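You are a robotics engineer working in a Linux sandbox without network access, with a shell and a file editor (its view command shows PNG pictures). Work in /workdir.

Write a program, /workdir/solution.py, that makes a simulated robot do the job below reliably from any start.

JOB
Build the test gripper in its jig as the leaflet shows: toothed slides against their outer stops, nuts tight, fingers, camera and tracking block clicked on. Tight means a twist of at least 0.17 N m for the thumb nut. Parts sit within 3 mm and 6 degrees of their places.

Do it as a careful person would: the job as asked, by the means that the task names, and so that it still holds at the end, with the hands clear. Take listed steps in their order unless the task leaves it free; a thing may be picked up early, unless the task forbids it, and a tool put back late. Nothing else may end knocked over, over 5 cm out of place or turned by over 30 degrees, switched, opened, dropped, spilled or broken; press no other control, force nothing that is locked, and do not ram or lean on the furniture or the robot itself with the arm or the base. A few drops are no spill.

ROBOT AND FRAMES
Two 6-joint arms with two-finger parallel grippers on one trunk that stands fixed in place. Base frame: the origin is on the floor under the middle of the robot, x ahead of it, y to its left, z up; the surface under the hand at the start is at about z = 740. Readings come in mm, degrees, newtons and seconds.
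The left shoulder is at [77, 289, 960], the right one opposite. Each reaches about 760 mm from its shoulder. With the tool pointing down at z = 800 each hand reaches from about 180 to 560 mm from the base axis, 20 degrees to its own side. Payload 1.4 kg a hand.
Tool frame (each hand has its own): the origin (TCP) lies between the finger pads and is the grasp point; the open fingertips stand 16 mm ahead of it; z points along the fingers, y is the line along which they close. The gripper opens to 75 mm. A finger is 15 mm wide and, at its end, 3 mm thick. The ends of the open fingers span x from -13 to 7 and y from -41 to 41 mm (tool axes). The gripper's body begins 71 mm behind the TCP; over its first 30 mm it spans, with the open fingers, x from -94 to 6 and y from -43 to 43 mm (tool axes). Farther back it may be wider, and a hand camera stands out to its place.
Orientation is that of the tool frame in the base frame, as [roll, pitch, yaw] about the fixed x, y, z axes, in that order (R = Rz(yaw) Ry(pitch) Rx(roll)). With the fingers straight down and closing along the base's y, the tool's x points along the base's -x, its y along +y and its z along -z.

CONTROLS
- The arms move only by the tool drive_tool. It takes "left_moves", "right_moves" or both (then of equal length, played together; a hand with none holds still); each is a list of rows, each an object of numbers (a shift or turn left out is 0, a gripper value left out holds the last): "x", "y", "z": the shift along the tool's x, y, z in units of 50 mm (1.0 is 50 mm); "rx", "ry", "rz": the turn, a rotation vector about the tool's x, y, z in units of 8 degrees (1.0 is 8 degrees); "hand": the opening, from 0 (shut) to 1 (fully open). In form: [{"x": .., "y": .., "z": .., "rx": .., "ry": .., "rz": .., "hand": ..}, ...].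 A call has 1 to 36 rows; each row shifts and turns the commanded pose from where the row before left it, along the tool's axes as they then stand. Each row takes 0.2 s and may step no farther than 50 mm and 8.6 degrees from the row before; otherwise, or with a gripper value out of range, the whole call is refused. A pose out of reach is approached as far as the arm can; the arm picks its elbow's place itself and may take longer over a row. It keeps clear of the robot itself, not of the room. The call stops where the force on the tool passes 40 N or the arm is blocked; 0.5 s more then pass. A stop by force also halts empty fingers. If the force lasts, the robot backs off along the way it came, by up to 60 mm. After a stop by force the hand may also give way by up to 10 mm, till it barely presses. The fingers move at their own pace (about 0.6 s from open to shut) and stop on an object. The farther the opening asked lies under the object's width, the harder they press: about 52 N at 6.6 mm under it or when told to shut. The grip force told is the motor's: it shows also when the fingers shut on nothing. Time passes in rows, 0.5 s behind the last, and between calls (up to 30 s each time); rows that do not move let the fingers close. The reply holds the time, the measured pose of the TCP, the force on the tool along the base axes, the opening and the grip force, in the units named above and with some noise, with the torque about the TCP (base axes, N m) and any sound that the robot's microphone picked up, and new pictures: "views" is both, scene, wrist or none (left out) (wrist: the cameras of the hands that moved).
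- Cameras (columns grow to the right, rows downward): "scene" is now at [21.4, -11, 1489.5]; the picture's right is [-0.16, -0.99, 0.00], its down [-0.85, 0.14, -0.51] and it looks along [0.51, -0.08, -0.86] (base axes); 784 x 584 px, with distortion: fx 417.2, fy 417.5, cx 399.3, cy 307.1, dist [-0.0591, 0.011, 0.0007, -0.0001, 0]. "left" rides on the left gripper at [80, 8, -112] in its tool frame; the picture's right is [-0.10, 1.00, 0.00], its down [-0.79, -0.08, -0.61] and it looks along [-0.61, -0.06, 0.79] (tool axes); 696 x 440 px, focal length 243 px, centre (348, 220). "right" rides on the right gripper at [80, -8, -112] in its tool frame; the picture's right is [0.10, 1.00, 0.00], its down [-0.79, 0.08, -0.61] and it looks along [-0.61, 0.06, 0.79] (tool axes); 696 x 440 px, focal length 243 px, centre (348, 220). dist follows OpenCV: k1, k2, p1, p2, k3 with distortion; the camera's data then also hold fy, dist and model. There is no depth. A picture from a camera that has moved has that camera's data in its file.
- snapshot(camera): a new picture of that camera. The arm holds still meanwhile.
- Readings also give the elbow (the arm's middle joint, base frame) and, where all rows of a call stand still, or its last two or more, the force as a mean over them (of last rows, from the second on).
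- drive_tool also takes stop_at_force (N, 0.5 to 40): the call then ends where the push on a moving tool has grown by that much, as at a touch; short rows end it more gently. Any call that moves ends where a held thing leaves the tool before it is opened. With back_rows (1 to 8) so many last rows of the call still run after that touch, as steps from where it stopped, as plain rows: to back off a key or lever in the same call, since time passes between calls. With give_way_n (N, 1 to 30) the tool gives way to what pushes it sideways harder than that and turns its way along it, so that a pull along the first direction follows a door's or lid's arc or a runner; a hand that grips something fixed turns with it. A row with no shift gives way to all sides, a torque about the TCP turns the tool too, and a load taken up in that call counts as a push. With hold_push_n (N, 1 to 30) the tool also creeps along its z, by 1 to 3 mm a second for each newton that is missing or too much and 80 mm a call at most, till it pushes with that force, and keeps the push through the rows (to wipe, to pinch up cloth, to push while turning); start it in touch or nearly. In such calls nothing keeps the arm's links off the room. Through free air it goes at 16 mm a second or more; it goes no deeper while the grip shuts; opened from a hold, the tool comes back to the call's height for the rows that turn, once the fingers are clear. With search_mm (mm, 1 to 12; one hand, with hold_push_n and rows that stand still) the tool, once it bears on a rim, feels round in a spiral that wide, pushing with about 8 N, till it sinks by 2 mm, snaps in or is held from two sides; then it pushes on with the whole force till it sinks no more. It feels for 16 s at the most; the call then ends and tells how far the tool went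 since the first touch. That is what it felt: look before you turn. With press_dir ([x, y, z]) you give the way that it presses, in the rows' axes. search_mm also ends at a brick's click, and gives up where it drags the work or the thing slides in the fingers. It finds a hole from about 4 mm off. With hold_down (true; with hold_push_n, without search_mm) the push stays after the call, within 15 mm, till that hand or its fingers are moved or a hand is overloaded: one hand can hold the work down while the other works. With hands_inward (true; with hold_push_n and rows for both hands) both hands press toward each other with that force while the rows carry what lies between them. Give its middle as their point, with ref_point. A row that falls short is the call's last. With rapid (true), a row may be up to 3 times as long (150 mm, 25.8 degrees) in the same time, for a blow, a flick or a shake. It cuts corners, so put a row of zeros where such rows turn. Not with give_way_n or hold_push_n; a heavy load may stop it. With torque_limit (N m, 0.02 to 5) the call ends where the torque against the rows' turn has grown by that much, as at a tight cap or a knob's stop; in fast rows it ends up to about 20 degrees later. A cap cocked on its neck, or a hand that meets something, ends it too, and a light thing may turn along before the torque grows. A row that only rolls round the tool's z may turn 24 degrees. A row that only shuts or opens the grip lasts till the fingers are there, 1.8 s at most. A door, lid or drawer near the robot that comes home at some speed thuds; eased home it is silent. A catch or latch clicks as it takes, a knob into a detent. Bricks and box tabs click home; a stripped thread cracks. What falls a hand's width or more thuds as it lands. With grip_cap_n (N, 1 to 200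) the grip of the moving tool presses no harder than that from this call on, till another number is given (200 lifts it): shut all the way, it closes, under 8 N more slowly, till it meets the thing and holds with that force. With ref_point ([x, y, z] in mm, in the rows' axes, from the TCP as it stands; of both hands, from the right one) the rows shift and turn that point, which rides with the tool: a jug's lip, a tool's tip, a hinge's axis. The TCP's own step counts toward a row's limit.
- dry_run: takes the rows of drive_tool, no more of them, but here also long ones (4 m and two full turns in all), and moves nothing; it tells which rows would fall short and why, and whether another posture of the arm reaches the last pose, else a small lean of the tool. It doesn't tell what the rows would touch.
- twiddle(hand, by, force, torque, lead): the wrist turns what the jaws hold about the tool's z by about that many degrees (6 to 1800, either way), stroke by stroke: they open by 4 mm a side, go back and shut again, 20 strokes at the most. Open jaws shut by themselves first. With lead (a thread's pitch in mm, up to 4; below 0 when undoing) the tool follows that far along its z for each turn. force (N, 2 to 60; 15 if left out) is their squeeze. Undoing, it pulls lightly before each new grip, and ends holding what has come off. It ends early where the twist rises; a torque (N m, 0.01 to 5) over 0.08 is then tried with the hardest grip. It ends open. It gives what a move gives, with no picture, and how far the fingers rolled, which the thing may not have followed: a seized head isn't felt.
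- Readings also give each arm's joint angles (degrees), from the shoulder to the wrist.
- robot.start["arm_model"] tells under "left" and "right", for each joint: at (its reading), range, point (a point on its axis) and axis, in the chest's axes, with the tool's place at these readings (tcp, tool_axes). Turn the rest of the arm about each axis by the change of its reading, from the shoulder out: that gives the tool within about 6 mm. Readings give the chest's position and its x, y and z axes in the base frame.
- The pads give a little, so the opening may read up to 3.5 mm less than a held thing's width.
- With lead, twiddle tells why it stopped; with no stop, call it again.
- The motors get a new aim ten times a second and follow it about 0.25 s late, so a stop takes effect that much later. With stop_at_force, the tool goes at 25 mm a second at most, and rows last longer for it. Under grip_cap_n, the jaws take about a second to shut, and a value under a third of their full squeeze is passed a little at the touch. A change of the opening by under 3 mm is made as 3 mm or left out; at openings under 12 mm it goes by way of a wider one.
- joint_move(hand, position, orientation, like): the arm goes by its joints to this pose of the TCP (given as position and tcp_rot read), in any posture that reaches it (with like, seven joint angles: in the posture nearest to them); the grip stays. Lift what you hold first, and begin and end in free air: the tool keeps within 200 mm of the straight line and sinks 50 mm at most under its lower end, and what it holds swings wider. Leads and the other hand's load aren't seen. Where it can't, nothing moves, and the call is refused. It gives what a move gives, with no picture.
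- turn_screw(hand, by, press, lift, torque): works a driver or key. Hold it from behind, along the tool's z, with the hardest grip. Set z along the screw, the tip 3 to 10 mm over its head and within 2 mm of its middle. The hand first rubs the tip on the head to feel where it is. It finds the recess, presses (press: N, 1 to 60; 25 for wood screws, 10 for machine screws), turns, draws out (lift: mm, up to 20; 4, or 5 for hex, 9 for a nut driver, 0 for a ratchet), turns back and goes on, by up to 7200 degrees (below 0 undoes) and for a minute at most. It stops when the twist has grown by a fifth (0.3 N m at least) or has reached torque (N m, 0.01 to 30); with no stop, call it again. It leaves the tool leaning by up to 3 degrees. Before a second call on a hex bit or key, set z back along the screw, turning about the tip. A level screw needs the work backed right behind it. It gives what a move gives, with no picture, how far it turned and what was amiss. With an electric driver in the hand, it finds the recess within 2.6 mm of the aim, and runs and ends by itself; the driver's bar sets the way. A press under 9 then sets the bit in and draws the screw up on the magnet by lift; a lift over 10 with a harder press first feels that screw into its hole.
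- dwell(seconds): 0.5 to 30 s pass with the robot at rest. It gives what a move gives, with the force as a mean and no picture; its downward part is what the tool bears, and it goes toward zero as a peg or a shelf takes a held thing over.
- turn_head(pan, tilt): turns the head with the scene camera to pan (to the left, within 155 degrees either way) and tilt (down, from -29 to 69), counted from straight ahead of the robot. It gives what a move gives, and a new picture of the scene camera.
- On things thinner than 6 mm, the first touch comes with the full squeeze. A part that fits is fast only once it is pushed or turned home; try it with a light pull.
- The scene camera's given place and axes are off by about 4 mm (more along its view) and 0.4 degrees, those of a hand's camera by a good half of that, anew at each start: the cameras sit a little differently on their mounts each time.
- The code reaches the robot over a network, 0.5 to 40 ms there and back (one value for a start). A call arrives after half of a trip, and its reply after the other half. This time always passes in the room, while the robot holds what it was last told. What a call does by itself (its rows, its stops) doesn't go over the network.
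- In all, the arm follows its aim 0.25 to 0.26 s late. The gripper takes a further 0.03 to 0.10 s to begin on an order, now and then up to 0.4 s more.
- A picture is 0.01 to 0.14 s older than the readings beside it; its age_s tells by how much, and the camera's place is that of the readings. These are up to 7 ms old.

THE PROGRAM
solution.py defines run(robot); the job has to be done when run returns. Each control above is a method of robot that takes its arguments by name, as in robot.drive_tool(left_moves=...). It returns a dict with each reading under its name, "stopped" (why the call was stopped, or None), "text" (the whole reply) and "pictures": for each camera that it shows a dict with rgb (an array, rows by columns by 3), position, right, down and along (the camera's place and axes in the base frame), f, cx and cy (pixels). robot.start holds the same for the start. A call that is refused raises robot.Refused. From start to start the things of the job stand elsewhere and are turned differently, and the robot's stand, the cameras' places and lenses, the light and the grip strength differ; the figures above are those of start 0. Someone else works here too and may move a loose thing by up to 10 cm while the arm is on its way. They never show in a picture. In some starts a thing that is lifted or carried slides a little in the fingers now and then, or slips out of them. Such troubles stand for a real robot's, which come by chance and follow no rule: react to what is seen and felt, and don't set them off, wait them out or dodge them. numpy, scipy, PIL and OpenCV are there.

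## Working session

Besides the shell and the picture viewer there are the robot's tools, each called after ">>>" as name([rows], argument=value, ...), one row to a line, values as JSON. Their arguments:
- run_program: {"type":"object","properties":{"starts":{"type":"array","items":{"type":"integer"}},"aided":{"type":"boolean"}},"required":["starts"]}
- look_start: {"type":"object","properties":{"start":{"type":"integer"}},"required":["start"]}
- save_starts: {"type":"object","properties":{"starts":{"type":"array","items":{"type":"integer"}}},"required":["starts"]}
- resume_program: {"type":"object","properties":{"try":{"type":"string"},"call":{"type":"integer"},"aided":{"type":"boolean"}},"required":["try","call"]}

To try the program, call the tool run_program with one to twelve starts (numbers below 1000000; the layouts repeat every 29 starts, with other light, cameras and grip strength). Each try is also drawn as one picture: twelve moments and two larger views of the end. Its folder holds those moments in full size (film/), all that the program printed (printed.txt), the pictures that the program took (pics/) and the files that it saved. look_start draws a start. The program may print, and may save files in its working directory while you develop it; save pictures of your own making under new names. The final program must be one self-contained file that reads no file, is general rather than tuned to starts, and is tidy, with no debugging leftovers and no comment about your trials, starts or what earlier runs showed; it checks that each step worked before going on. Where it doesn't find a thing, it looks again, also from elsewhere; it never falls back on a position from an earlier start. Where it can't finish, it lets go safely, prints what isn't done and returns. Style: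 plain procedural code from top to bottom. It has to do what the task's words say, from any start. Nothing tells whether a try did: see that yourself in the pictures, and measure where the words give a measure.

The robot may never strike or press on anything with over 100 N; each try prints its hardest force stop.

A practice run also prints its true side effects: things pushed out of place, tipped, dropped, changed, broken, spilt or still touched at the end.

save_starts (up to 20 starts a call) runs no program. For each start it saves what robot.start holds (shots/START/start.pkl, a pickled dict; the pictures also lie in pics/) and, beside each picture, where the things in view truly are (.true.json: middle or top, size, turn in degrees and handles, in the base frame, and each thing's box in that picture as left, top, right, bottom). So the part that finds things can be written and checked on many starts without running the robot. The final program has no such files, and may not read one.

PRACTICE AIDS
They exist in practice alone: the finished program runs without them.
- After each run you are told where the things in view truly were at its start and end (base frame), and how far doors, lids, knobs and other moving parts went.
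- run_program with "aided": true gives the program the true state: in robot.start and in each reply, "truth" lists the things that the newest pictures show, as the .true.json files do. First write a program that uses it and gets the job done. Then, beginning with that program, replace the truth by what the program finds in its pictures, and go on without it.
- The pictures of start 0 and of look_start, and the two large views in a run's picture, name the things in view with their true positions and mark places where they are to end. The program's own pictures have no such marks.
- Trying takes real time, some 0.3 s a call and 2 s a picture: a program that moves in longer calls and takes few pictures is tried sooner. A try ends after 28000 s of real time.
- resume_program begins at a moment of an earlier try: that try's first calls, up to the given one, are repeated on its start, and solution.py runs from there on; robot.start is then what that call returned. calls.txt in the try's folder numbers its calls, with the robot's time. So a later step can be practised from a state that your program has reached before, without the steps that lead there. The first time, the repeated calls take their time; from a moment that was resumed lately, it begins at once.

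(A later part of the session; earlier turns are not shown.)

>>> run_program(starts=[25,16,6,27])

```text
start 25: the program ran to its end; ended at 246 s after 98 calls; force stops 0; side effects: none; picture: runs/051_start25/film.png
truly, at the start (base frame, mm): servo motor middle [544.0, 228.0, 766.0], turned -154.0 degrees; driver card middle [665.0, -264.0, 762.0], turned -90.0 degrees; guide deck middle [445.0, 82.0, 752.0], turned -29.0 degrees; brass pinion middle [473.0, 239.0, 749.0], turned 48.0 degrees; toothed slide middle [546.0, -246.0, 753.0], turned 22.0 degrees; toothed slide middle [487.0, -446.0, 753.0], turned -35.0 degrees; slotted cover middle [714.0, 235.0, 748.0], turned 96.0 degrees; rubber fingertip middle [475.0, -216.0, 749.0], turned 73.0 degrees; rubber fingertip middle [595.0, -378.0, 749.0], turned -162.0 degrees; thumb nut middle [485.0, -164.0, 748.0], turned -85.0 degrees; gripper finger middle [732.0, -208.0, 748.0], turned 112.0 degrees; thumb nut middle [412.0, -109.0, 748.0], turned 54.0 degrees; gripper finger middle [562.0, -452.0, 748.0], turned 32.0 degrees; wrist camera middle [584.0, -305.0, 752.0], turned -136.0 degrees; tracking block middle [721.0, -85.0, 752.0], turned -126.0 degrees; tennis ball middle [490.0, 371.0, 777.0], turned -109.0 degrees
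truly, at the end (base frame, mm): servo motor middle [544.0, 228.0, 766.0], turned -154.0 degrees; driver card middle [665.0, -264.0, 762.0], turned -90.0 degrees; guide deck middle [445.0, 82.0, 752.0], turned -29.0 degrees; brass pinion middle [473.0, 239.0, 749.0], turned 48.0 degrees; toothed slide middle [546.0, -246.0, 753.0], turned 22.0 degrees; toothed slide middle [487.0, -446.0, 753.0], turned -35.0 degrees; slotted cover middle [685.0, 245.0, 748.0], turned 96.0 degrees; rubber fingertip middle [475.0, -216.0, 749.0], turned 73.0 degrees; rubber fingertip middle [595.0, -378.0, 749.0], turned -162.0 degrees; thumb nut middle [485.0, -164.0, 748.0], turned -85.0 degrees; gripper finger middle [700.0, -179.0, 748.0], turned 105.0 degrees; thumb nut middle [412.0, -109.0, 748.0], turned 54.0 degrees; gripper finger middle [562.0, -452.0, 748.0], turned 32.0 degrees; wrist camera middle [584.0, -305.0, 752.0], turned -136.0 degrees; tracking block middle [721.0, -85.0, 752.0], turned -126.0 degrees; tennis ball middle [490.0, 371.0, 777.0], turned -109.0 degrees

start 16: the program ran to its end; ended at 197 s after 87 calls; force stops 0; side effects: none; picture: runs/051_start16/film.png
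truly, at the start (base frame, mm): servo motor middle [377.0, 167.0, 766.0], turned -166.0 degrees; driver card middle [565.0, -314.0, 762.0], turned -90.0 degrees; guide deck middle [423.0, 61.0, 752.0], turned -54.0 degrees; brass pinion middle [375.0, 288.0, 749.0], turned 159.0 degrees; toothed slide middle [379.0, -272.0, 753.0], turned 130.0 degrees; toothed slide middle [452.0, -287.0, 753.0], turned -81.0 degrees; slotted cover middle [730.0, 87.0, 748.0], turned 63.0 degrees; rubber fingertip middle [632.0, -289.0, 749.0], turned 160.0 degrees; rubber fingertip middle [630.0, -379.0, 749.0], turned -101.0 degrees; thumb nut middle [298.0, -93.0, 748.0], turned -134.0 degrees; gripper finger middle [546.0, -347.0, 753.0], turned -81.0 degrees; thumb nut middle [384.0, -152.0, 748.0], turned -82.0 degrees; gripper finger middle [505.0, -530.0, 748.0], turned 180.0 degrees; wrist camera middle [463.0, -466.0, 752.0], turned 128.0 degrees; tracking block middle [603.0, 139.0, 752.0], turned 113.0 degrees; tennis ball middle [506.0, 328.0, 777.0], turned -101.0 degrees
truly, at the end (base frame, mm): servo motor middle [377.0, 167.0, 766.0], turned -166.0 degrees; driver card middle [565.0, -314.0, 762.0], turned -90.0 degrees; guide deck middle [423.0, 61.0, 752.0], turned -54.0 degrees; brass pinion middle [375.0, 288.0, 749.0], turned 159.0 degrees; toothed slide middle [379.0, -272.0, 753.0], turned 130.0 degrees; toothed slide middle [452.0, -287.0, 753.0], turned -81.0 degrees; slotted cover middle [688.0, 85.0, 748.0], turned 66.0 degrees; rubber fingertip middle [632.0, -289.0, 749.0], turned 160.0 degrees; rubber fingertip middle [631.0, -366.0, 747.0], turned -70.0 degrees; thumb nut middle [298.0, -93.0, 748.0], turned -134.0 degrees; gripper finger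 middle [546.0, -347.0, 753.0], turned -81.0 degrees; thumb nut middle [384.0, -152.0, 748.0], turned -82.0 degrees; gripper finger middle [505.0, -530.0, 748.0], turned 180.0 degrees; wrist camera middle [463.0, -466.0, 752.0], turned 128.0 degrees; tracking block middle [603.0, 139.0, 752.0], turned 113.0 degrees; gripper leaflet middle [807.0, -245.0, 873.0], turned -103.0 degrees

start 6: the program ran to its end; ended at 195 s after 81 calls; force stops 0; side effects: none; picture: runs/051_start6/film.png
truly, at the start (base frame, mm): servo motor middle [397.0, 122.0, 766.0], turned 85.0 degrees; driver card middle [565.0, -114.0, 762.0], turned -90.0 degrees; guide deck middle [413.0, 247.0, 752.0], turned -102.0 degrees; brass pinion middle [306.0, 351.0, 749.0], turned -136.0 degrees; toothed slide middle [397.0, -82.0, 753.0], turned -166.0 degrees; toothed slide middle [338.0, -234.0, 753.0], turned -70.0 degrees; slotted cover middle [621.0, 284.0, 748.0], turned -112.0 degrees; rubber fingertip middle [405.0, -8.0, 749.0], turned 139.0 degrees; rubber fingertip middle [678.0, -4.0, 749.0], turned 52.0 degrees; thumb nut middle [325.0, 71.0, 748.0], turned -33.0 degrees; gripper finger middle [612.0, -47.0, 748.0], turned 29.0 degrees; thumb nut middle [360.0, 4.0, 748.0], turned -65.0 degrees; gripper finger middle [497.0, -307.0, 748.0], turned -31.0 degrees; wrist camera middle [315.0, -162.0, 752.0], turned 61.0 degrees; tracking block middle [589.0, 94.0, 752.0], turned -157.0 degrees; tennis ball middle [416.0, 400.0, 777.0], turned -63.0 degrees
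truly, at the end (base frame, mm): servo motor middle [397.0, 122.0, 766.0], turned 85.0 degrees; driver card middle [565.0, -114.0, 762.0], turned -90.0 degrees; guide deck middle [413.0, 247.0, 752.0], turned -102.0 degrees; brass pinion middle [306.0, 351.0, 749.0], turned -136.0 degrees; toothed slide middle [397.0, -82.0, 753.0], turned -166.0 degrees; toothed slide middle [338.0, -234.0, 753.0], turned -70.0 degrees; slotted cover middle [621.0, 284.0, 748.0], turned -112.0 degrees; rubber fingertip middle [405.0, -8.0, 749.0], turned 139.0 degrees; rubber fingertip middle [697.0, -91.0, 749.0], turned 35.0 degrees; thumb nut middle [325.0, 71.0, 748.0], turned -33.0 degrees; gripper finger middle [571.0, -47.0, 748.0], turned 23.0 degrees; thumb nut middle [360.0, 4.0, 748.0], turned -65.0 degrees; gripper finger middle [497.0, -307.0, 748.0], turned -31.0 degrees; wrist camera middle [315.0, -162.0, 752.0], turned 61.0 degrees; tracking block middle [589.0, 94.0, 752.0], turned -157.0 degrees; gripper housing middle [495.0, 80.0, 779.0], turned -90.0 degrees

start 27: the program ran to its end; ended at 211 s after 85 calls; force stops 0; side effects: none; picture: runs/051_start27/film.png
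truly, at the start (base frame, mm): servo motor middle [621.0, 109.0, 766.0], turned -130.0 degrees; driver card middle [515.0, -64.0, 762.0], turned -90.0 degrees; guide deck middle [281.0, 403.0, 752.0], turned 53.0 degrees; brass pinion middle [517.0, 267.0, 749.0], turned -161.0 degrees; toothed slide middle [264.0, 7.0, 753.0], turned 37.0 degrees; toothed slide middle [304.0, -116.0, 753.0], turned -21.0 degrees; slotted cover middle [475.0, 378.0, 748.0], turned 75.0 degrees; rubber fingertip middle [454.0, 283.0, 749.0], turned 131.0 degrees; rubber fingertip middle [369.0, 31.0, 749.0], turned -140.0 degrees; thumb nut middle [338.0, 85.0, 748.0], turned 113.0 degrees; gripper finger middle [417.0, -104.0, 748.0], turned 165.0 degrees; thumb nut middle [354.0, -15.0, 748.0], turned -85.0 degrees; gripper finger middle [547.0, -276.0, 748.0], turned -139.0 degrees; wrist camera middle [392.0, -243.0, 752.0], turned 56.0 degrees; tracking block middle [381.0, 285.0, 752.0], turned 113.0 degrees; gripper housing middle [445.0, 130.0, 779.0], turned -90.0 degrees
truly, at the end (base frame, mm): servo motor middle [533.0, 156.0, 766.0], turned -124.0 degrees; driver card middle [515.0, -64.0, 762.0], turned -90.0 degrees; guide deck middle [281.0, 403.0, 752.0], turned 53.0 degrees; brass pinion middle [517.0, 267.0, 749.0], turned -161.0 degrees; toothed slide middle [264.0, 7.0, 753.0], turned 37.0 degrees; toothed slide middle [304.0, -116.0, 753.0], turned -21.0 degrees; slotted cover middle [475.0, 378.0, 748.0], turned 75.0 degrees; rubber fingertip middle [454.0, 283.0, 749.0], turned 131.0 degrees; rubber fingertip middle [369.0, 31.0, 749.0], turned -140.0 degrees; thumb nut middle [338.0, 85.0, 748.0], turned 113.0 degrees; gripper finger middle [417.0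, -104.0, 748.0], turned 165.0 degrees; thumb nut middle [354.0, -15.0, 748.0], turned -85.0 degrees; gripper finger middle [511.0, -294.0, 748.0], turned -139.0 degrees; wrist camera middle [392.0, -243.0, 752.0], turned 56.0 degrees; tracking block middle [381.0, 285.0, 752.0], turned 113.0 degrees; tennis ball middle [523.0, 558.0, 777.0], turned -63.0 degrees
```

```bash
cd /workdir; for d in runs/051*; do echo == $d; sed -n '/CHECKPOINT s0 /,$p' $d/out.txt | grep -av 'recognise' | cut -c1-200; done; grep -a 'recognise\|GONE' runs/051_start25/out.txt | cut -c1-120
```

```text
== runs/051_start16
[64 t131 r94] CHECKPOINT s0 call 64
[64 t131 r96] FAR cover [729.93  87.41 747.53] plan left SLANT cost 30.3 w 22.7 40.7 None grip [ 0.  0. 15.] tcp [-3.81 11.73 21.8 ] lean 55 q [18. 80. 39.  6. 96.  5.]
[64 t131 r96] RAKE ('left', array([-45.,   0.,   0.]), array([  20.68,   80.31,   40.49,   14.44,   89.72, -103.18]))
[67 t139 r99]   look left cove57 bloc66 
[71 t152 r106]   look left bloc79 
[73 t158 r109]   look scene  
[75 t165 r111]   look left deck80 serv75 bloc66 
[75 t165 r112] NOW [(array([687.95,  85.03, 747.51]), array([-0., -0.,  1.]))]
[75 t165 r113] FAR tip [ 629.64 -380.68  748.89] plan right SLANT cost 9.0 w 14 32 None grip [ 0.  0. 10.] tcp [-0.    9.26 20.61] lean 35 q [-6. 58. 75. 13. 96.  1.]
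[75 t165 r113] RAKE ('right', array([-11.65,  43.47,   0.  ]), array([-10.94,  67.88,  47.72,  44.32,  92.14,  53.89]))
[79 t177 r117]   look right rack49 fing80 fing73 came52 tip85 tip88 
[83 t188 r121]   look right rack45 fing79 fing76 card85 came51 tip89 
[85 t192 r123]   look scene  
[87 t196 r125]   look right hous78 jig59 rack50 slid53 fing78 card87 tip85 
[87 t196 r126] NOW [(array([ 631.51, -290.28,  749.09]), array([-0., -0.,  1.])), (array([ 630.4 , -367.41,  747.01]), array([ 1., -0.,  0.]))]
[87 t196 r126] END
== runs/051_start25
[75 t175 r113] CHECKPOINT s0 call 75
[75 t175 r115] FAR finger [ 734.12 -208.36  747.78] plan right SLANT cost 39.9 w 18.2 36.2 None grip [0.  3.  8.5] tcp [ 1.85 14.14 -2.47] lean 46 q [  9.  78.  40.  19.  91. -19.]
[75 t175 r115] RAKE ('right', array([-43.47,  11.65,   0.  ]), array([ 11.75,  81.97,  35.27,  15.43,  94.73, -59.08]))
[78 t184 r118]   look right card78 fing61 rack?41 hous65 jig58 [2.99, 3.02] 
[82 t198 r124]   look right hous66 jig58 rack49 card73 
[84 t203 r126]   look scene  
[86 t209 r128]   look right hous73 jig61 deck80 
[86 t209 r129] NOW [(array([ 563.69, -453.21,  747.83]), array([0., 1., 0.])), (array([ 702.11, -179.57,  747.99]), array([-0.,  1., -0.]))]
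[86 t209 r131] FAR cover [716.62 235.87 747.58] plan left SLANT cost 13.1 w 22.7 40.7 None grip [ 0.  0. 15.] tcp [ 5.84 10.12 22.85] lean 50 q [  3.  62.  72. -10.  76. -14.]
[86 t209 r131] RAKE ('left', array([-43.47,  11.65,   0.  ]), array([  11.18,   72.18,   43.5 ,   32.11,   94.55, -100.47]))
[90 t223 r135]   look left cove62 serv70 pini70 
[94 t237 r141]   look left serv77 pini65 
[96 t242 r143]   look scene  
[98 t246 r145]   look left serv76 pini68 
[98 t246 r147] NOW [(array([689.19, 245.97, 747.6 ]), array([-0., -0.,  1.]))]
[98 t246 r147] END
== runs/051_start27
[62 t152 r100] CHECKPOINT s0 call 62
[62 t152 r100] FAR servo [622.08 109.85 766.17] plan left SLANT cost 3.3 w 40 58 None grip [10.  0. 26.] tcp [10.   -3.89 27.77] lean 45 q [ 15.  60.  73.   7.  71. -19.]
[62 t152 r100] RAKE ('left', array([-43.47,  11.65,   0.  ]), array([  21.89,   66.66,   45.14,   50.08,   90.43, -100.95]))
[65 t159 r103]   look left hous67 jig75 serv73 pini65 
[69 t172 r107]   look left hous64 jig71 pini69 
[71 t177 r109]   look scene  
[73 t182 r111]   look left hous79 jig56 rack60 cove79 pini62 
[73 t182 r113] NOW [(array([534.43, 156.23, 766.04]), array([-0., -0.,  1.]))]
[73 t182 r114] FAR finger [ 548.32 -275.35  747.98] plan right SLANT cost 7.7 w 8.1 26.1 None grip [-9.  0. 44.] tcp [-9.   13.13 49.07] lean 15 q [  7.  57.  70.  45. 105.  54.]
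[73 t182 r114] RAKE ('right', array([-38.97, -22.5 ,   0.  ]), array([ 4.94, 50.47, 80.64, 29.25, 92.7 ,  0.5 ]))
[77 t193 r118]   look right rack60 fing72 card74 
[81 t205 r122]   look right rack54 card68 
[83 t208 r124]   look scene  
[85 t211 r126]   look right came?44 [0.44, 0.44] 
[85 t211 r127] NOW [(array([ 418.02, -103.36,  747.97]), array([-0.,  1.,  0.])), (array([ 512.77, -292.9 ,  747.97]), array([-0.,  1.,  0.]))]
[85 t211 r127] END
== runs/051_start6
[64 t148 r103] CHECKPOINT s0 call 64
[64 t148 r104] FAR tip [678.    -4.37 749.  ] plan right SLANT cost 40.6 w 22 40 None grip [ 0.  0. 10.] tcp [-7.98  5.8  17.58] lean 55 q [27. 77. 47.  3. 97.  6.]
[64 t148 r104] RAKE ('right', array([-38.97, -22.5 ,   0.  ]), array([20.43, 78.99, 40.56, 17.27, 85.08, 81.2 ]))
[68 t159 r108]   look right rack40 fing68 card58 tip!2 [1.72, 1.68] GONE ['tip']
[68 t159 r108] TROUBLE the tip is not where it was
[68 t159 r108] NOW [(array([405.36,  -8.28, 748.99]), array([-0.,  0.,  1.]))]
[68 t159 r109] FAR finger [612.34 -47.4  747.85] plan right SLANT cost 18.0 w 54.0 72.0 None grip [-7.5  3.  27. ] tcp [-17.65  12.76  27.  ] lean 40 q [23. 63. 67. 12. 85. -4.]
[68 t159 r109] RAKE ('right', array([-45.,   0.,   0.]), array([  27.55,   72.91,   41.32,   47.73,   89.7 , -101.87]))
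[71 t169 r113]   look right rack47 slid70 fing62 card73 bloc69 
[75 t182 r118]   look right hous75 jig63 rack47 slid69 card77 bloc67 
[77 t188 r120]   look scene  
[79 t193 r122]   look right rack45 fing69 card64 
[81 t195 r124]   look right jig71 rack?40 fing74 card71 [2.58, 2.56] 
[81 t195 r126] NOW [(array([ 496.78, -308.02,  747.93]), array([0., 1., 0.])), (array([570.76, -47.17, 747.97]), array([0., 1., 0.]))]
[81 t195 r126] END
[35 t82 r42]   recognise [442.  80. 750.] 7267 [2] -> ('deck', array([0., 0., 1.])) 0.9
[37 t85 r46]   recognise [481. 380. 750.] 8217 [1 3] -> None 1.3
[37 t85 r47]   recognise [552. 227. 750.] 1129 [1] -> ('servo', array([ 0., -0.,  1.])) 1.5
[39 t91 r50]   recognise [713. 232. 750.] 4696 [1] -> ('cover', array([0., 0., 1.])) 0.5
[39 t91 r52]   recognise [478. 240. 750.] 500 [3] -> ('pinion', array([0., 0., 1.])) 1.3
[41 t96 r55]   recognise [492. 366. 750.] 8520 [1 3] -> None 1.3
[43 t99 r59]   recognise [492. 365. 750.] 8407 [1 3] -> None 1.8
[46 t106 r63]   recognise [ 559. -451.  750.] 1242 [1 2] -> ('finger', array([-0.,  1., -0.])) 1.0
[46 t106 r63]   recognise [ 486. -452.  750.] 1067 [3] -> ('slide', array([-0., -0.,  1.])) 0.6
[46 t106 r64]   recognise [ 552. -248.  750.] 1024 [3] -> ('slide', array([-0., -0.,  1.])) 0.6
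[46 t106 r65]   recognise [ 476. -214.  750.] 512 [4] -> ('tip', array([-0.,  0.,  1.])) 0.6
[46 t106 r66]   recognise [ 595. -379.  750.] 505 [4] -> ('tip', array([-0.,  0.,  1.])) 0.7
[48 t112 r69]   look right hous?10 jig?9 rack!5 slid!4 tip!3 tip!9 [0.4, 0.4] GONE ['slide', 'tip', 'tip']
[48 t112 r70]   recognise [ 452. -189.  750.] 411 [3] -> None 1.5
[50 t118 r74]   recognise [ 597. -377.  750.] 458 [4] -> ('tip', array([0., 0., 1.])) 0.4
[52 t121 r76]   recognise [ 551. -247.  750.] 1041 [3] -> ('slide', array([0., 0., 1.])) 0.5
[52 t121 r79]   recognise [ 588. -304.  750.] 796 [1] -> ('camera', array([-0.,  1.,  0.])) 2.7
[54 t125 r83]   recognise [ 487. -162.  750.] 530 [3] -> ('nut', array([-0.,  0.,  1.])) 1.6
[54 t125 r83]   recognise [ 477. -214.  750.] 453 [4] -> ('tip', array([-0.,  0.,  1.])) 0.7
[56 t131 r88]   recognise [ 731. -211.  750.] 933 [1 2] -> ('finger', array([-0.,  1., -0.])) 1.8
[58 t135 r92]   recognise [ 414. -108.  750.] 534 [3] -> ('nut', array([-0.,  0.,  1.])) 1.9
[60 t140 r94]   recognise [731. -82. 750.] 511 [1] -> None 0.5
[62 t148 r98]   recognise [728. -75. 750.] 479 [1] -> None 0.5
[68 t161 r105]   recognise [486. 376. 750.] 8305 [1 3] -> None 1.0
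[70 t164 r107]   recognise [485. 376. 750.] 8426 [1 3] -> None 1.0
[73 t173 r112]   recognise [730. -87. 750.] 519 [1] -> None 0.9
[75 t175 r113]   recognise [732. -82. 750.] 505 [1] -> None 0.6
[86 t209 r129]   recognise [ 694. -182.  750.] 865 [1 2] -> ('finger', array([-0.,  1., -0.])) 1.0
[98 t246 r146]   recognise [482. 374. 750.] 7995 [1 3] -> None 1.2
[98 t246 r147]   recognise [685. 240. 750.] 4685 [1] -> ('cover', array([0., 0., 1.])) 0.5
```

```bash
cd /workdir && ls && wc -l src/*.py && cat build.sh && cat x/full.py
```

```text
__pycache__
build.sh
mk
o
old
pics
rs
runs
shots
solution.py
src
start0
tr
w
x
   151 src/a_geom.py
   203 src/b_shapes.py
   255 src/c_kit.py
   187 src/d_edges.py
   112 src/e_arm.py
   302 src/f_world.py
   217 src/g_find.py
   158 src/h_move.py
   261 src/i_look.py
   184 src/j_plan.py
   326 src/k_work.py
    73 src/l_nuts.py
   228 src/m_job.py
    56 src/zz_dev.py
  2713 total
#!/bin/bash
# usage: build.sh [experiment.py]  -> solution.py (dev build when an experiment is given)
cd /workdir
if [ -n "$1" ]; then cat src/[a-z]_*.py src/zz_dev.py "$1" > solution.py; else cat src/[a-z]_*.py > solution.py; fi
python3 -m py_compile solution.py && wc -l solution.py
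_run=run
def run(robot):
    try: _run(robot)
    except Exception: say(traceback.format_exc())
    say('END')
```

```bash
cd /workdir && cat src/m_job.py src/zz_dev*.py
```

```text
# ---------------------------------------------------------------------------
# The job: each step is tried until it is seen to be done
# ---------------------------------------------------------------------------

ATTEMPTS = 7


def back_off(hand):
    """Draws a hand out of wherever it is; returns the part that it still holds."""
    if ARMS[hand]["opening"] < 1.5:
        forget(held_by(hand))
    thing = held_by(hand)
    if not thing and ARMS[hand]["squeeze"] > 10:
        set_jaws(hand, ARMS[hand]["opening"] + 12)
    tool = place_of(hand)
    if room_at(hand, ARMS[hand]["q"], surroundings(hand), None, 20.0) < 15:
        path = straight(hand, tool, shift(z=45) @ tool if thing else standoff(tool))
        drive(hand, np.clip(path, JOINT_LOW, JOINT_HIGH), NEAR)
    return thing


def put_aside(thing):
    """Stands a held part on a free spot of the table, firmly if the hand can, or else as it hangs."""
    hand, around = thing["parent"], surroundings(thing["parent"])
    opening, hanging = min(WIDE_OPEN, ARMS[hand]["opening"] + 14), pose((DOWN @ thing["pose"])[:3, :3])
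    hanging = shift(z=4 - apply(hanging, thing["shape"]["hull"])[:, 2].min()) @ hanging
    for rests in (steady_poses(thing["kind"]), resting_poses(thing["kind"]), [hanging]):
        places = np.array([shift(*spot, TABLE) @ rz(yaw) @ rest for spot in free_spots(thing, 3)
                           for rest in rests for yaw in range(0, 360, 15)])
        tools = tool_for(thing, places)
        for i in np.argsort(angle_between(tools[:, :3, 2], -UP)):
            q = readings_for(hand, np.array([shift(z=3) @ tools[i], standoff(tools[i])]))
            if (joint_room(q).min() > 5 and trunk_room(hand, q).min() > 10
                    and room_at(hand, q[0], around, opening, 2.0) > 1):
                return set_down(thing, places[i], opening)
    raise Trouble(f"no place was found to set the {thing['kind']} down")


def clear_hands():
    """Brings both hands empty to their parking places."""
    for hand in HANDS:
        thing = back_off(hand)
        if thing:
            put_aside(thing)
    for hand in HANDS:
        park(hand)


def keep_trying(action, *arguments):
    """Does something, with cleared hands anew after each trouble."""
    for attempt in range(ATTEMPTS):
        try:
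            if attempt:
                clear_hands()
            return action(attempt, *arguments)
        except Trouble as trouble:
            print(f"Trouble: {trouble}.")
    raise Trouble("too many tries have failed")


def survey(attempt):
    """Finds the workplace, from another angle with each attempt."""
    call("turn_head", pan=(0, 7, -7)[attempt % 3], tilt=57 - 2 * (attempt // 3))
    find_workplace()
    for hand in HANDS:
        calibrate(hand)
    take_stock()
    if not things_of("card"):
        find_card()
    report()


def is_at_seat(thing, step):
    return length((middle_of(thing) - apply(seat_of(step), thing["shape"]["centre"]))[:2]) < 20


def loose_parts(step):
    """The parts that may serve for a step; one that already stands at the seat comes before all others."""
    parts = [thing for thing in things_of(step["kind"]) if is_loose(thing)]
    return [thing for thing in parts if is_at_seat(thing, step)] or parts


def search_seat(step, attempt):
    """Looks at a seat and notes the part that stands in or over it, if there is one."""
    kind, seat = step["kind"], seat_of(step)
    for thing in loose_parts(step):
        if is_at_seat(thing, step):
            forget(thing)
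    place = apply(seat, KINDS[kind]["shape"]["centre"])
    hand = hand_for(place)
    view = go_and_look(hand, place, sight_cost(bearing(hand, place) + (0, 45, -45)[attempt % 3], 42))
    fits = [fit_guess(view, kind, shift(z=z) @ seat, [2.5, 2.5, 2.5, 4, 4, 5]) for z in np.arange(0, step["entry"] + 5, 4)]
    best = max(filter(None, fits), key=lambda fit: fit["merit"], default=None)
    say('  search seat',best and (best['met'],colour_fill(view, kind, best["place"]),to_twist(inverse(seat)@best['place'])))
    if best and best["met"] > 0.55 and colour_fill(view, kind, best["place"])[0] > 0.6:
        thing = add_thing(kind, best["place"], [2, 2, 2, 3, 3, 3])
        if not measure(view, thing):
            forget(thing)


def find_parts(step, attempt):
    """Brings the knowledge of the table up to date and returns the parts that may serve for a step."""
    take_stock()
    if step["label"] in WORLD["tried"]:
        search_seat(step, attempt)
    if not loose_parts(step) and step["kind"] == "card":
        find_card()
    if not loose_parts(step):
        take_stock(3 + attempt)
    if not loose_parts(step):
        raise Trouble(f"the {step['label']} was not found")
    return loose_parts(step)


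def plan_fetch(thing, step, shunned):
    if thing["kind"] == "pinion":
        find_bore(thing)
    seats = list(shift(z=step["drop"]) @ seat_of(step, alike(step["kind"])))
    lift = max(LIFT, step["entry"] + 15 if is_at_seat(thing, step) else 0)
    return (plan_grasp(thing, lift, seats, step["entry"] + 25 - step["drop"], shunned)
            or plan_slanted_grasp(thing, lift, shunned))


def draw_nearer(step):
    """Rakes a part that can't be gripped to where there is more room and reach, and finds it again."""
    for thing in loose_parts(step):
        plan = not is_at_seat(thing, step) and plan_rake(thing)
        if plan:
            say('RAKE',thing['kind'],middle_of(thing),plan[0],plan[2],readings_for(plan[0],place_of(thing)@plan[1]))
            rake(thing, *plan)
            return take_stock(3)
    raise Trouble(f"no way was found to take the {step['label']}")


def fetch(step, shunned):
    """Picks up a part for a step in a way that lets it be fitted; returns it with the plan."""
    for _ in range(6):
        plans = [plan for plan in [plan_fetch(thing, step, shunned) for thing in loose_parts(step)] if plan]
        if not plans:
            draw_nearer(step)
            continue
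        plan = min(plans, key=lambda plan: (plan["to"] is None, plan["cost"]))
        thing = plan["thing"]
        say(step['label'],brief(plan))
        pick(thing, plan, shunned)
        if plan["seat"] is not None:
            return thing, plan
        if plan["to"] is None:
            put_aside(thing)
        else:
            set_down(thing, plan["to"], plan["release"])
            say('  set down',thing['seen'],to_twist(inverse(plan['to'])@place_of(thing)))
    raise Trouble(f"the {step['label']} could not be brought into a fit hold")


def is_seated(thing, step, height=2.2):
    miss = miss_of(thing, step)
    say('  seated?',thing['seen'],miss)
    return length(miss[:2]) < 2.2 and -5 < miss[2] < height and length(miss[3:]) < 4


def do_step(attempt, step, shunned):
    """Fits a step's part, unless it is seen to be in its seat already, and checks it."""
    if step["label"] in WORLD["built"]:
        return
    thing = find_parts(step, attempt)[0]
    if step["snaps"] or not is_seated(thing, step, step["entry"] - 0.5 if step["kind"] == "nut" else 2.2):
        thing, plan = fetch(step, shunned)
        WORLD["tried"].add(step["label"])
        shunned.append(plan["tool"])
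        if step["snaps"]:
            return snap_on(thing, step, plan)
        put_in(thing, step, plan)
        if not thing["seen"]:
            raise Trouble(f"the {step['label']} is not seen in its seat")
    if step["kind"] == "nut":
        screw_down(thing, step)
    if not is_seated(thing, step):
        raise Trouble(f"the {step['label']} does not sit right")
    build_on(thing, step)


def draw_out(attempt, hand):
    """Sees whether the slide on a hand's side stands at its outer stop, and draws it there by its finger if not."""
    step, slide, finger = step_named(hand + " slide"), WORLD["built"][hand + " slide"], WORLD["built"][hand + " finger"]
    outward = place_of(slide)[:3, 0]
    for force in (4, 6, None):
        park(OTHER[hand])
        loosen(slide, place_of(slide), [1.5, 0, 0, 0, 0, 0])
        go_and_look(hand, middle_of(finger), sight_cost((0, 25, -25)[attempt % 3], 35))
        say('  slide',finger['seen'],miss_of(slide,step))
        if finger["seen"] and miss_of(slide, step)[0] > (-1 if force == 4 else -1.5):
            return
        if not finger["seen"] or not force:
            raise Trouble(f"the {step['label']} is not seen at its outer stop")
        plan = plan_grasp(finger, 0, [place_of(finger)], 0, [])
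        if not plan:
            raise Trouble(f"no way was found to draw the {step['label']} out")
        say(step['label'],brief(plan))
        reach_for(finger, plan)
        set_jaws(plan["hand"], 0)
        aims = [loaded(plan["hand"], aimed_at(plan["hand"]), place_of(slide)[:3, 3], share * (force * outward - 2 * UP))
                for share in (1, 1, 1, 1, 0.2)]
        move(plan["hand"], aims, NEAR)
        let_go(plan["hand"], plan["opening"])


def run(robot):
    begin(robot)
    try:
        for hand in HANDS:
            move(hand, [raised(hand, ARMS[hand]["q"], 40), parked(hand)], TRAVEL)
        keep_trying(survey)
        for step in STEPS:
            checkpoint(f"s{STEPS.index(step)}")
            keep_trying(do_step, step, [])
            print(f"The {step['label']} is in place.")
            if step["label"] == "near thumb nut":
                keep_trying(retighten)
        checkpoint("s15")
        for hand in HANDS:
            keep_trying(draw_out, hand)
        print("The gripper is built.")
    except Trouble as trouble:
        missing = [step["label"] for step in STEPS if step["label"] not in WORLD["built"]]
        print(f"Stopped, as {trouble}. Not done: {', '.join(missing + ['the last check of the slides'])}.")
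    with contextlib.suppress(Trouble):
        clear_hands()
# ======== development harness (not part of the final program) ========
import builtins, pickle, time, os, sys, traceback
np.set_printoptions(suppress=True,precision=2,linewidth=200,legacy='1.25')
DEV=dict(n=0,out=None,views=0,log=[],t0=time.time(),time=0,keep=False)
def say(*a):
    if DEV['out'] is None: DEV['out']=open('out.txt','w')
    builtins.print(f"[{DEV['n']} t{DEV['time']:.0f} r{time.time()-DEV['t0']:.0f}]",*a,file=DEV['out'],flush=True)
_call=call
def call(control,driven=(),**k):
    r=_call(control,driven,**k); DEV['n']+=1; DEV['time']=r.get('time',DEV['time'])
    if r.get('truth') is not None: DEV['truth']=r['truth']
    extra=[l for l in r['text'].split('\n') if l and not l.startswith(('time','left_','right_','chest','head pan','stops so far')) and 'joints allow a turn' not in l]
    if control!='snapshot' and (extra or r['stopped']): say('  TEXT',r['stopped'],extra)
    DEV['last']=r
    return r
def state():
    return dict(ARMS=ARMS,THINGS=[{k:v for k,v in t.items()} for t in THINGS] and THINGS,WORLD={k:v for k,v in WORLD.items() if k!='robot'},n=DEV['n'])
class _P(pickle.Pickler):
    def persistent_id(s,o):
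        if isinstance(o,dict) and 'probes' in o:
            return next((k for k in KINDS if KINDS[k]['shape'] is o),None)
class _U(pickle.Unpickler):
    def persistent_load(s,k): return KINDS[k]['shape']
def checkpoint(name,**extra):
    _P(open(f'ck_{name}.pkl','wb')).dump(dict(state(),**extra)); say('CHECKPOINT',name,'call',DEV['n'])
def restore(robot,path):
    d=_U(open(path,'rb')).load(); ARMS.clear(); ARMS.update(d['ARMS']); THINGS[:]=d['THINGS']; WORLD.clear(); WORLD.update(d['WORLD'],robot=robot); DEV['n']=d['n']; DEV['last']=robot and robot.start; return d
_look=look
def look(camera):
    before=list(THINGS); v=_look(camera)
    gone=[t['kind'] for t in before if not any(t is u for u in THINGS)]
    say('  look',camera,' '.join(DEV.pop('ms',[])),('GONE '+str(gone)) if gone else '')
    DEV['views']+=1
    S=blockers(v); names=[next((k for k in KINDS if KINDS[k]['shape'] is b),None) for b,T in S]
    pickle.dump(dict(camera=camera,C=camera_located(v)[0],told=v['told'],f=v['f'],centre=v['centre'],things=[(n,T) for n,(b,T) in zip(names,S) if n],
        hands={h:(place_of(h),ARMS[h]['opening']) for h in HANDS},png=cv2.imencode('.jpg',v['rgb'],[1,96,cv2.IMWRITE_JPEG_SAMPLING_FACTOR,0x111111])[1]),open(f"v{DEV['n']:04d}.pkl",'wb'))
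    return v
_recognise=recognise
def recognise(view,patch):
    t0=time.time(); t=_recognise(view,patch)
    say('  recognise',patch['place'].round(),round(patch['area']),patch['colours'],'->',t and (t['kind'],t['pose'][2,:3].round(2)),round(time.time()-t0,1)); return t
def report():
    for h in HANDS: say(h,'\n',ARMS[h]['errors'][:4])
    for t in THINGS: say(t['kind'],middle_of(t).round(1),round(heading(place_of(t)[:3,0]),1),place_of(t)[2,:3])
def rel(thing,step):
    H=WORLD['housing']; T,rates=relative(located(H),located(thing))
    seat=min(step['seat']@alike(step['kind']),key=lambda S:gap(S,T)[1])
    return f"miss {to_twist(inverse(seat)@T)} sd {np.sqrt(np.diag(rates@WORLD['cov']@rates.T))} F {ARMS[thing['parent']]['force'] if is_held(thing) else ''}"
def brief(p):
    T=(p['to'] if p['to'] is not None else place_of(p['thing']))@p['tool']; return f"plan {p['hand']} {'SLANT' if p['to'] is None else 'seat' if p['seat'] is not None else 'regrasp'} cost {float(p['cost']):.1f} w {p['width']} {p['opening']} {p.get('release')} grip {p['grip'][:3,3]} tcp {p['tool'][:3,3]} lean {angle_between(T[:3,2],-UP):.0f} q {readings_for(p['hand'],T).round()}"
def resync():
    for hand in HANDS:
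        T=link_frames(hand,ARMS[hand]['q'])[6]; T[:3,3]=T[:3,3].round(1); e=Rotation.from_matrix(T[:3,:3]).as_euler('xyz',degrees=True).round(1); T[:3,:3]=Rotation.from_euler('xyz',e,degrees=True).as_matrix()
        call('joint_move',[hand],hand=hand,position=T[:3,3].tolist(),orientation=e.tolist()); ARMS[hand]['aim']=T
if '__file__' not in globals() or 'solution' in __file__:
    def print(*a): say('PRINT',*a)
```

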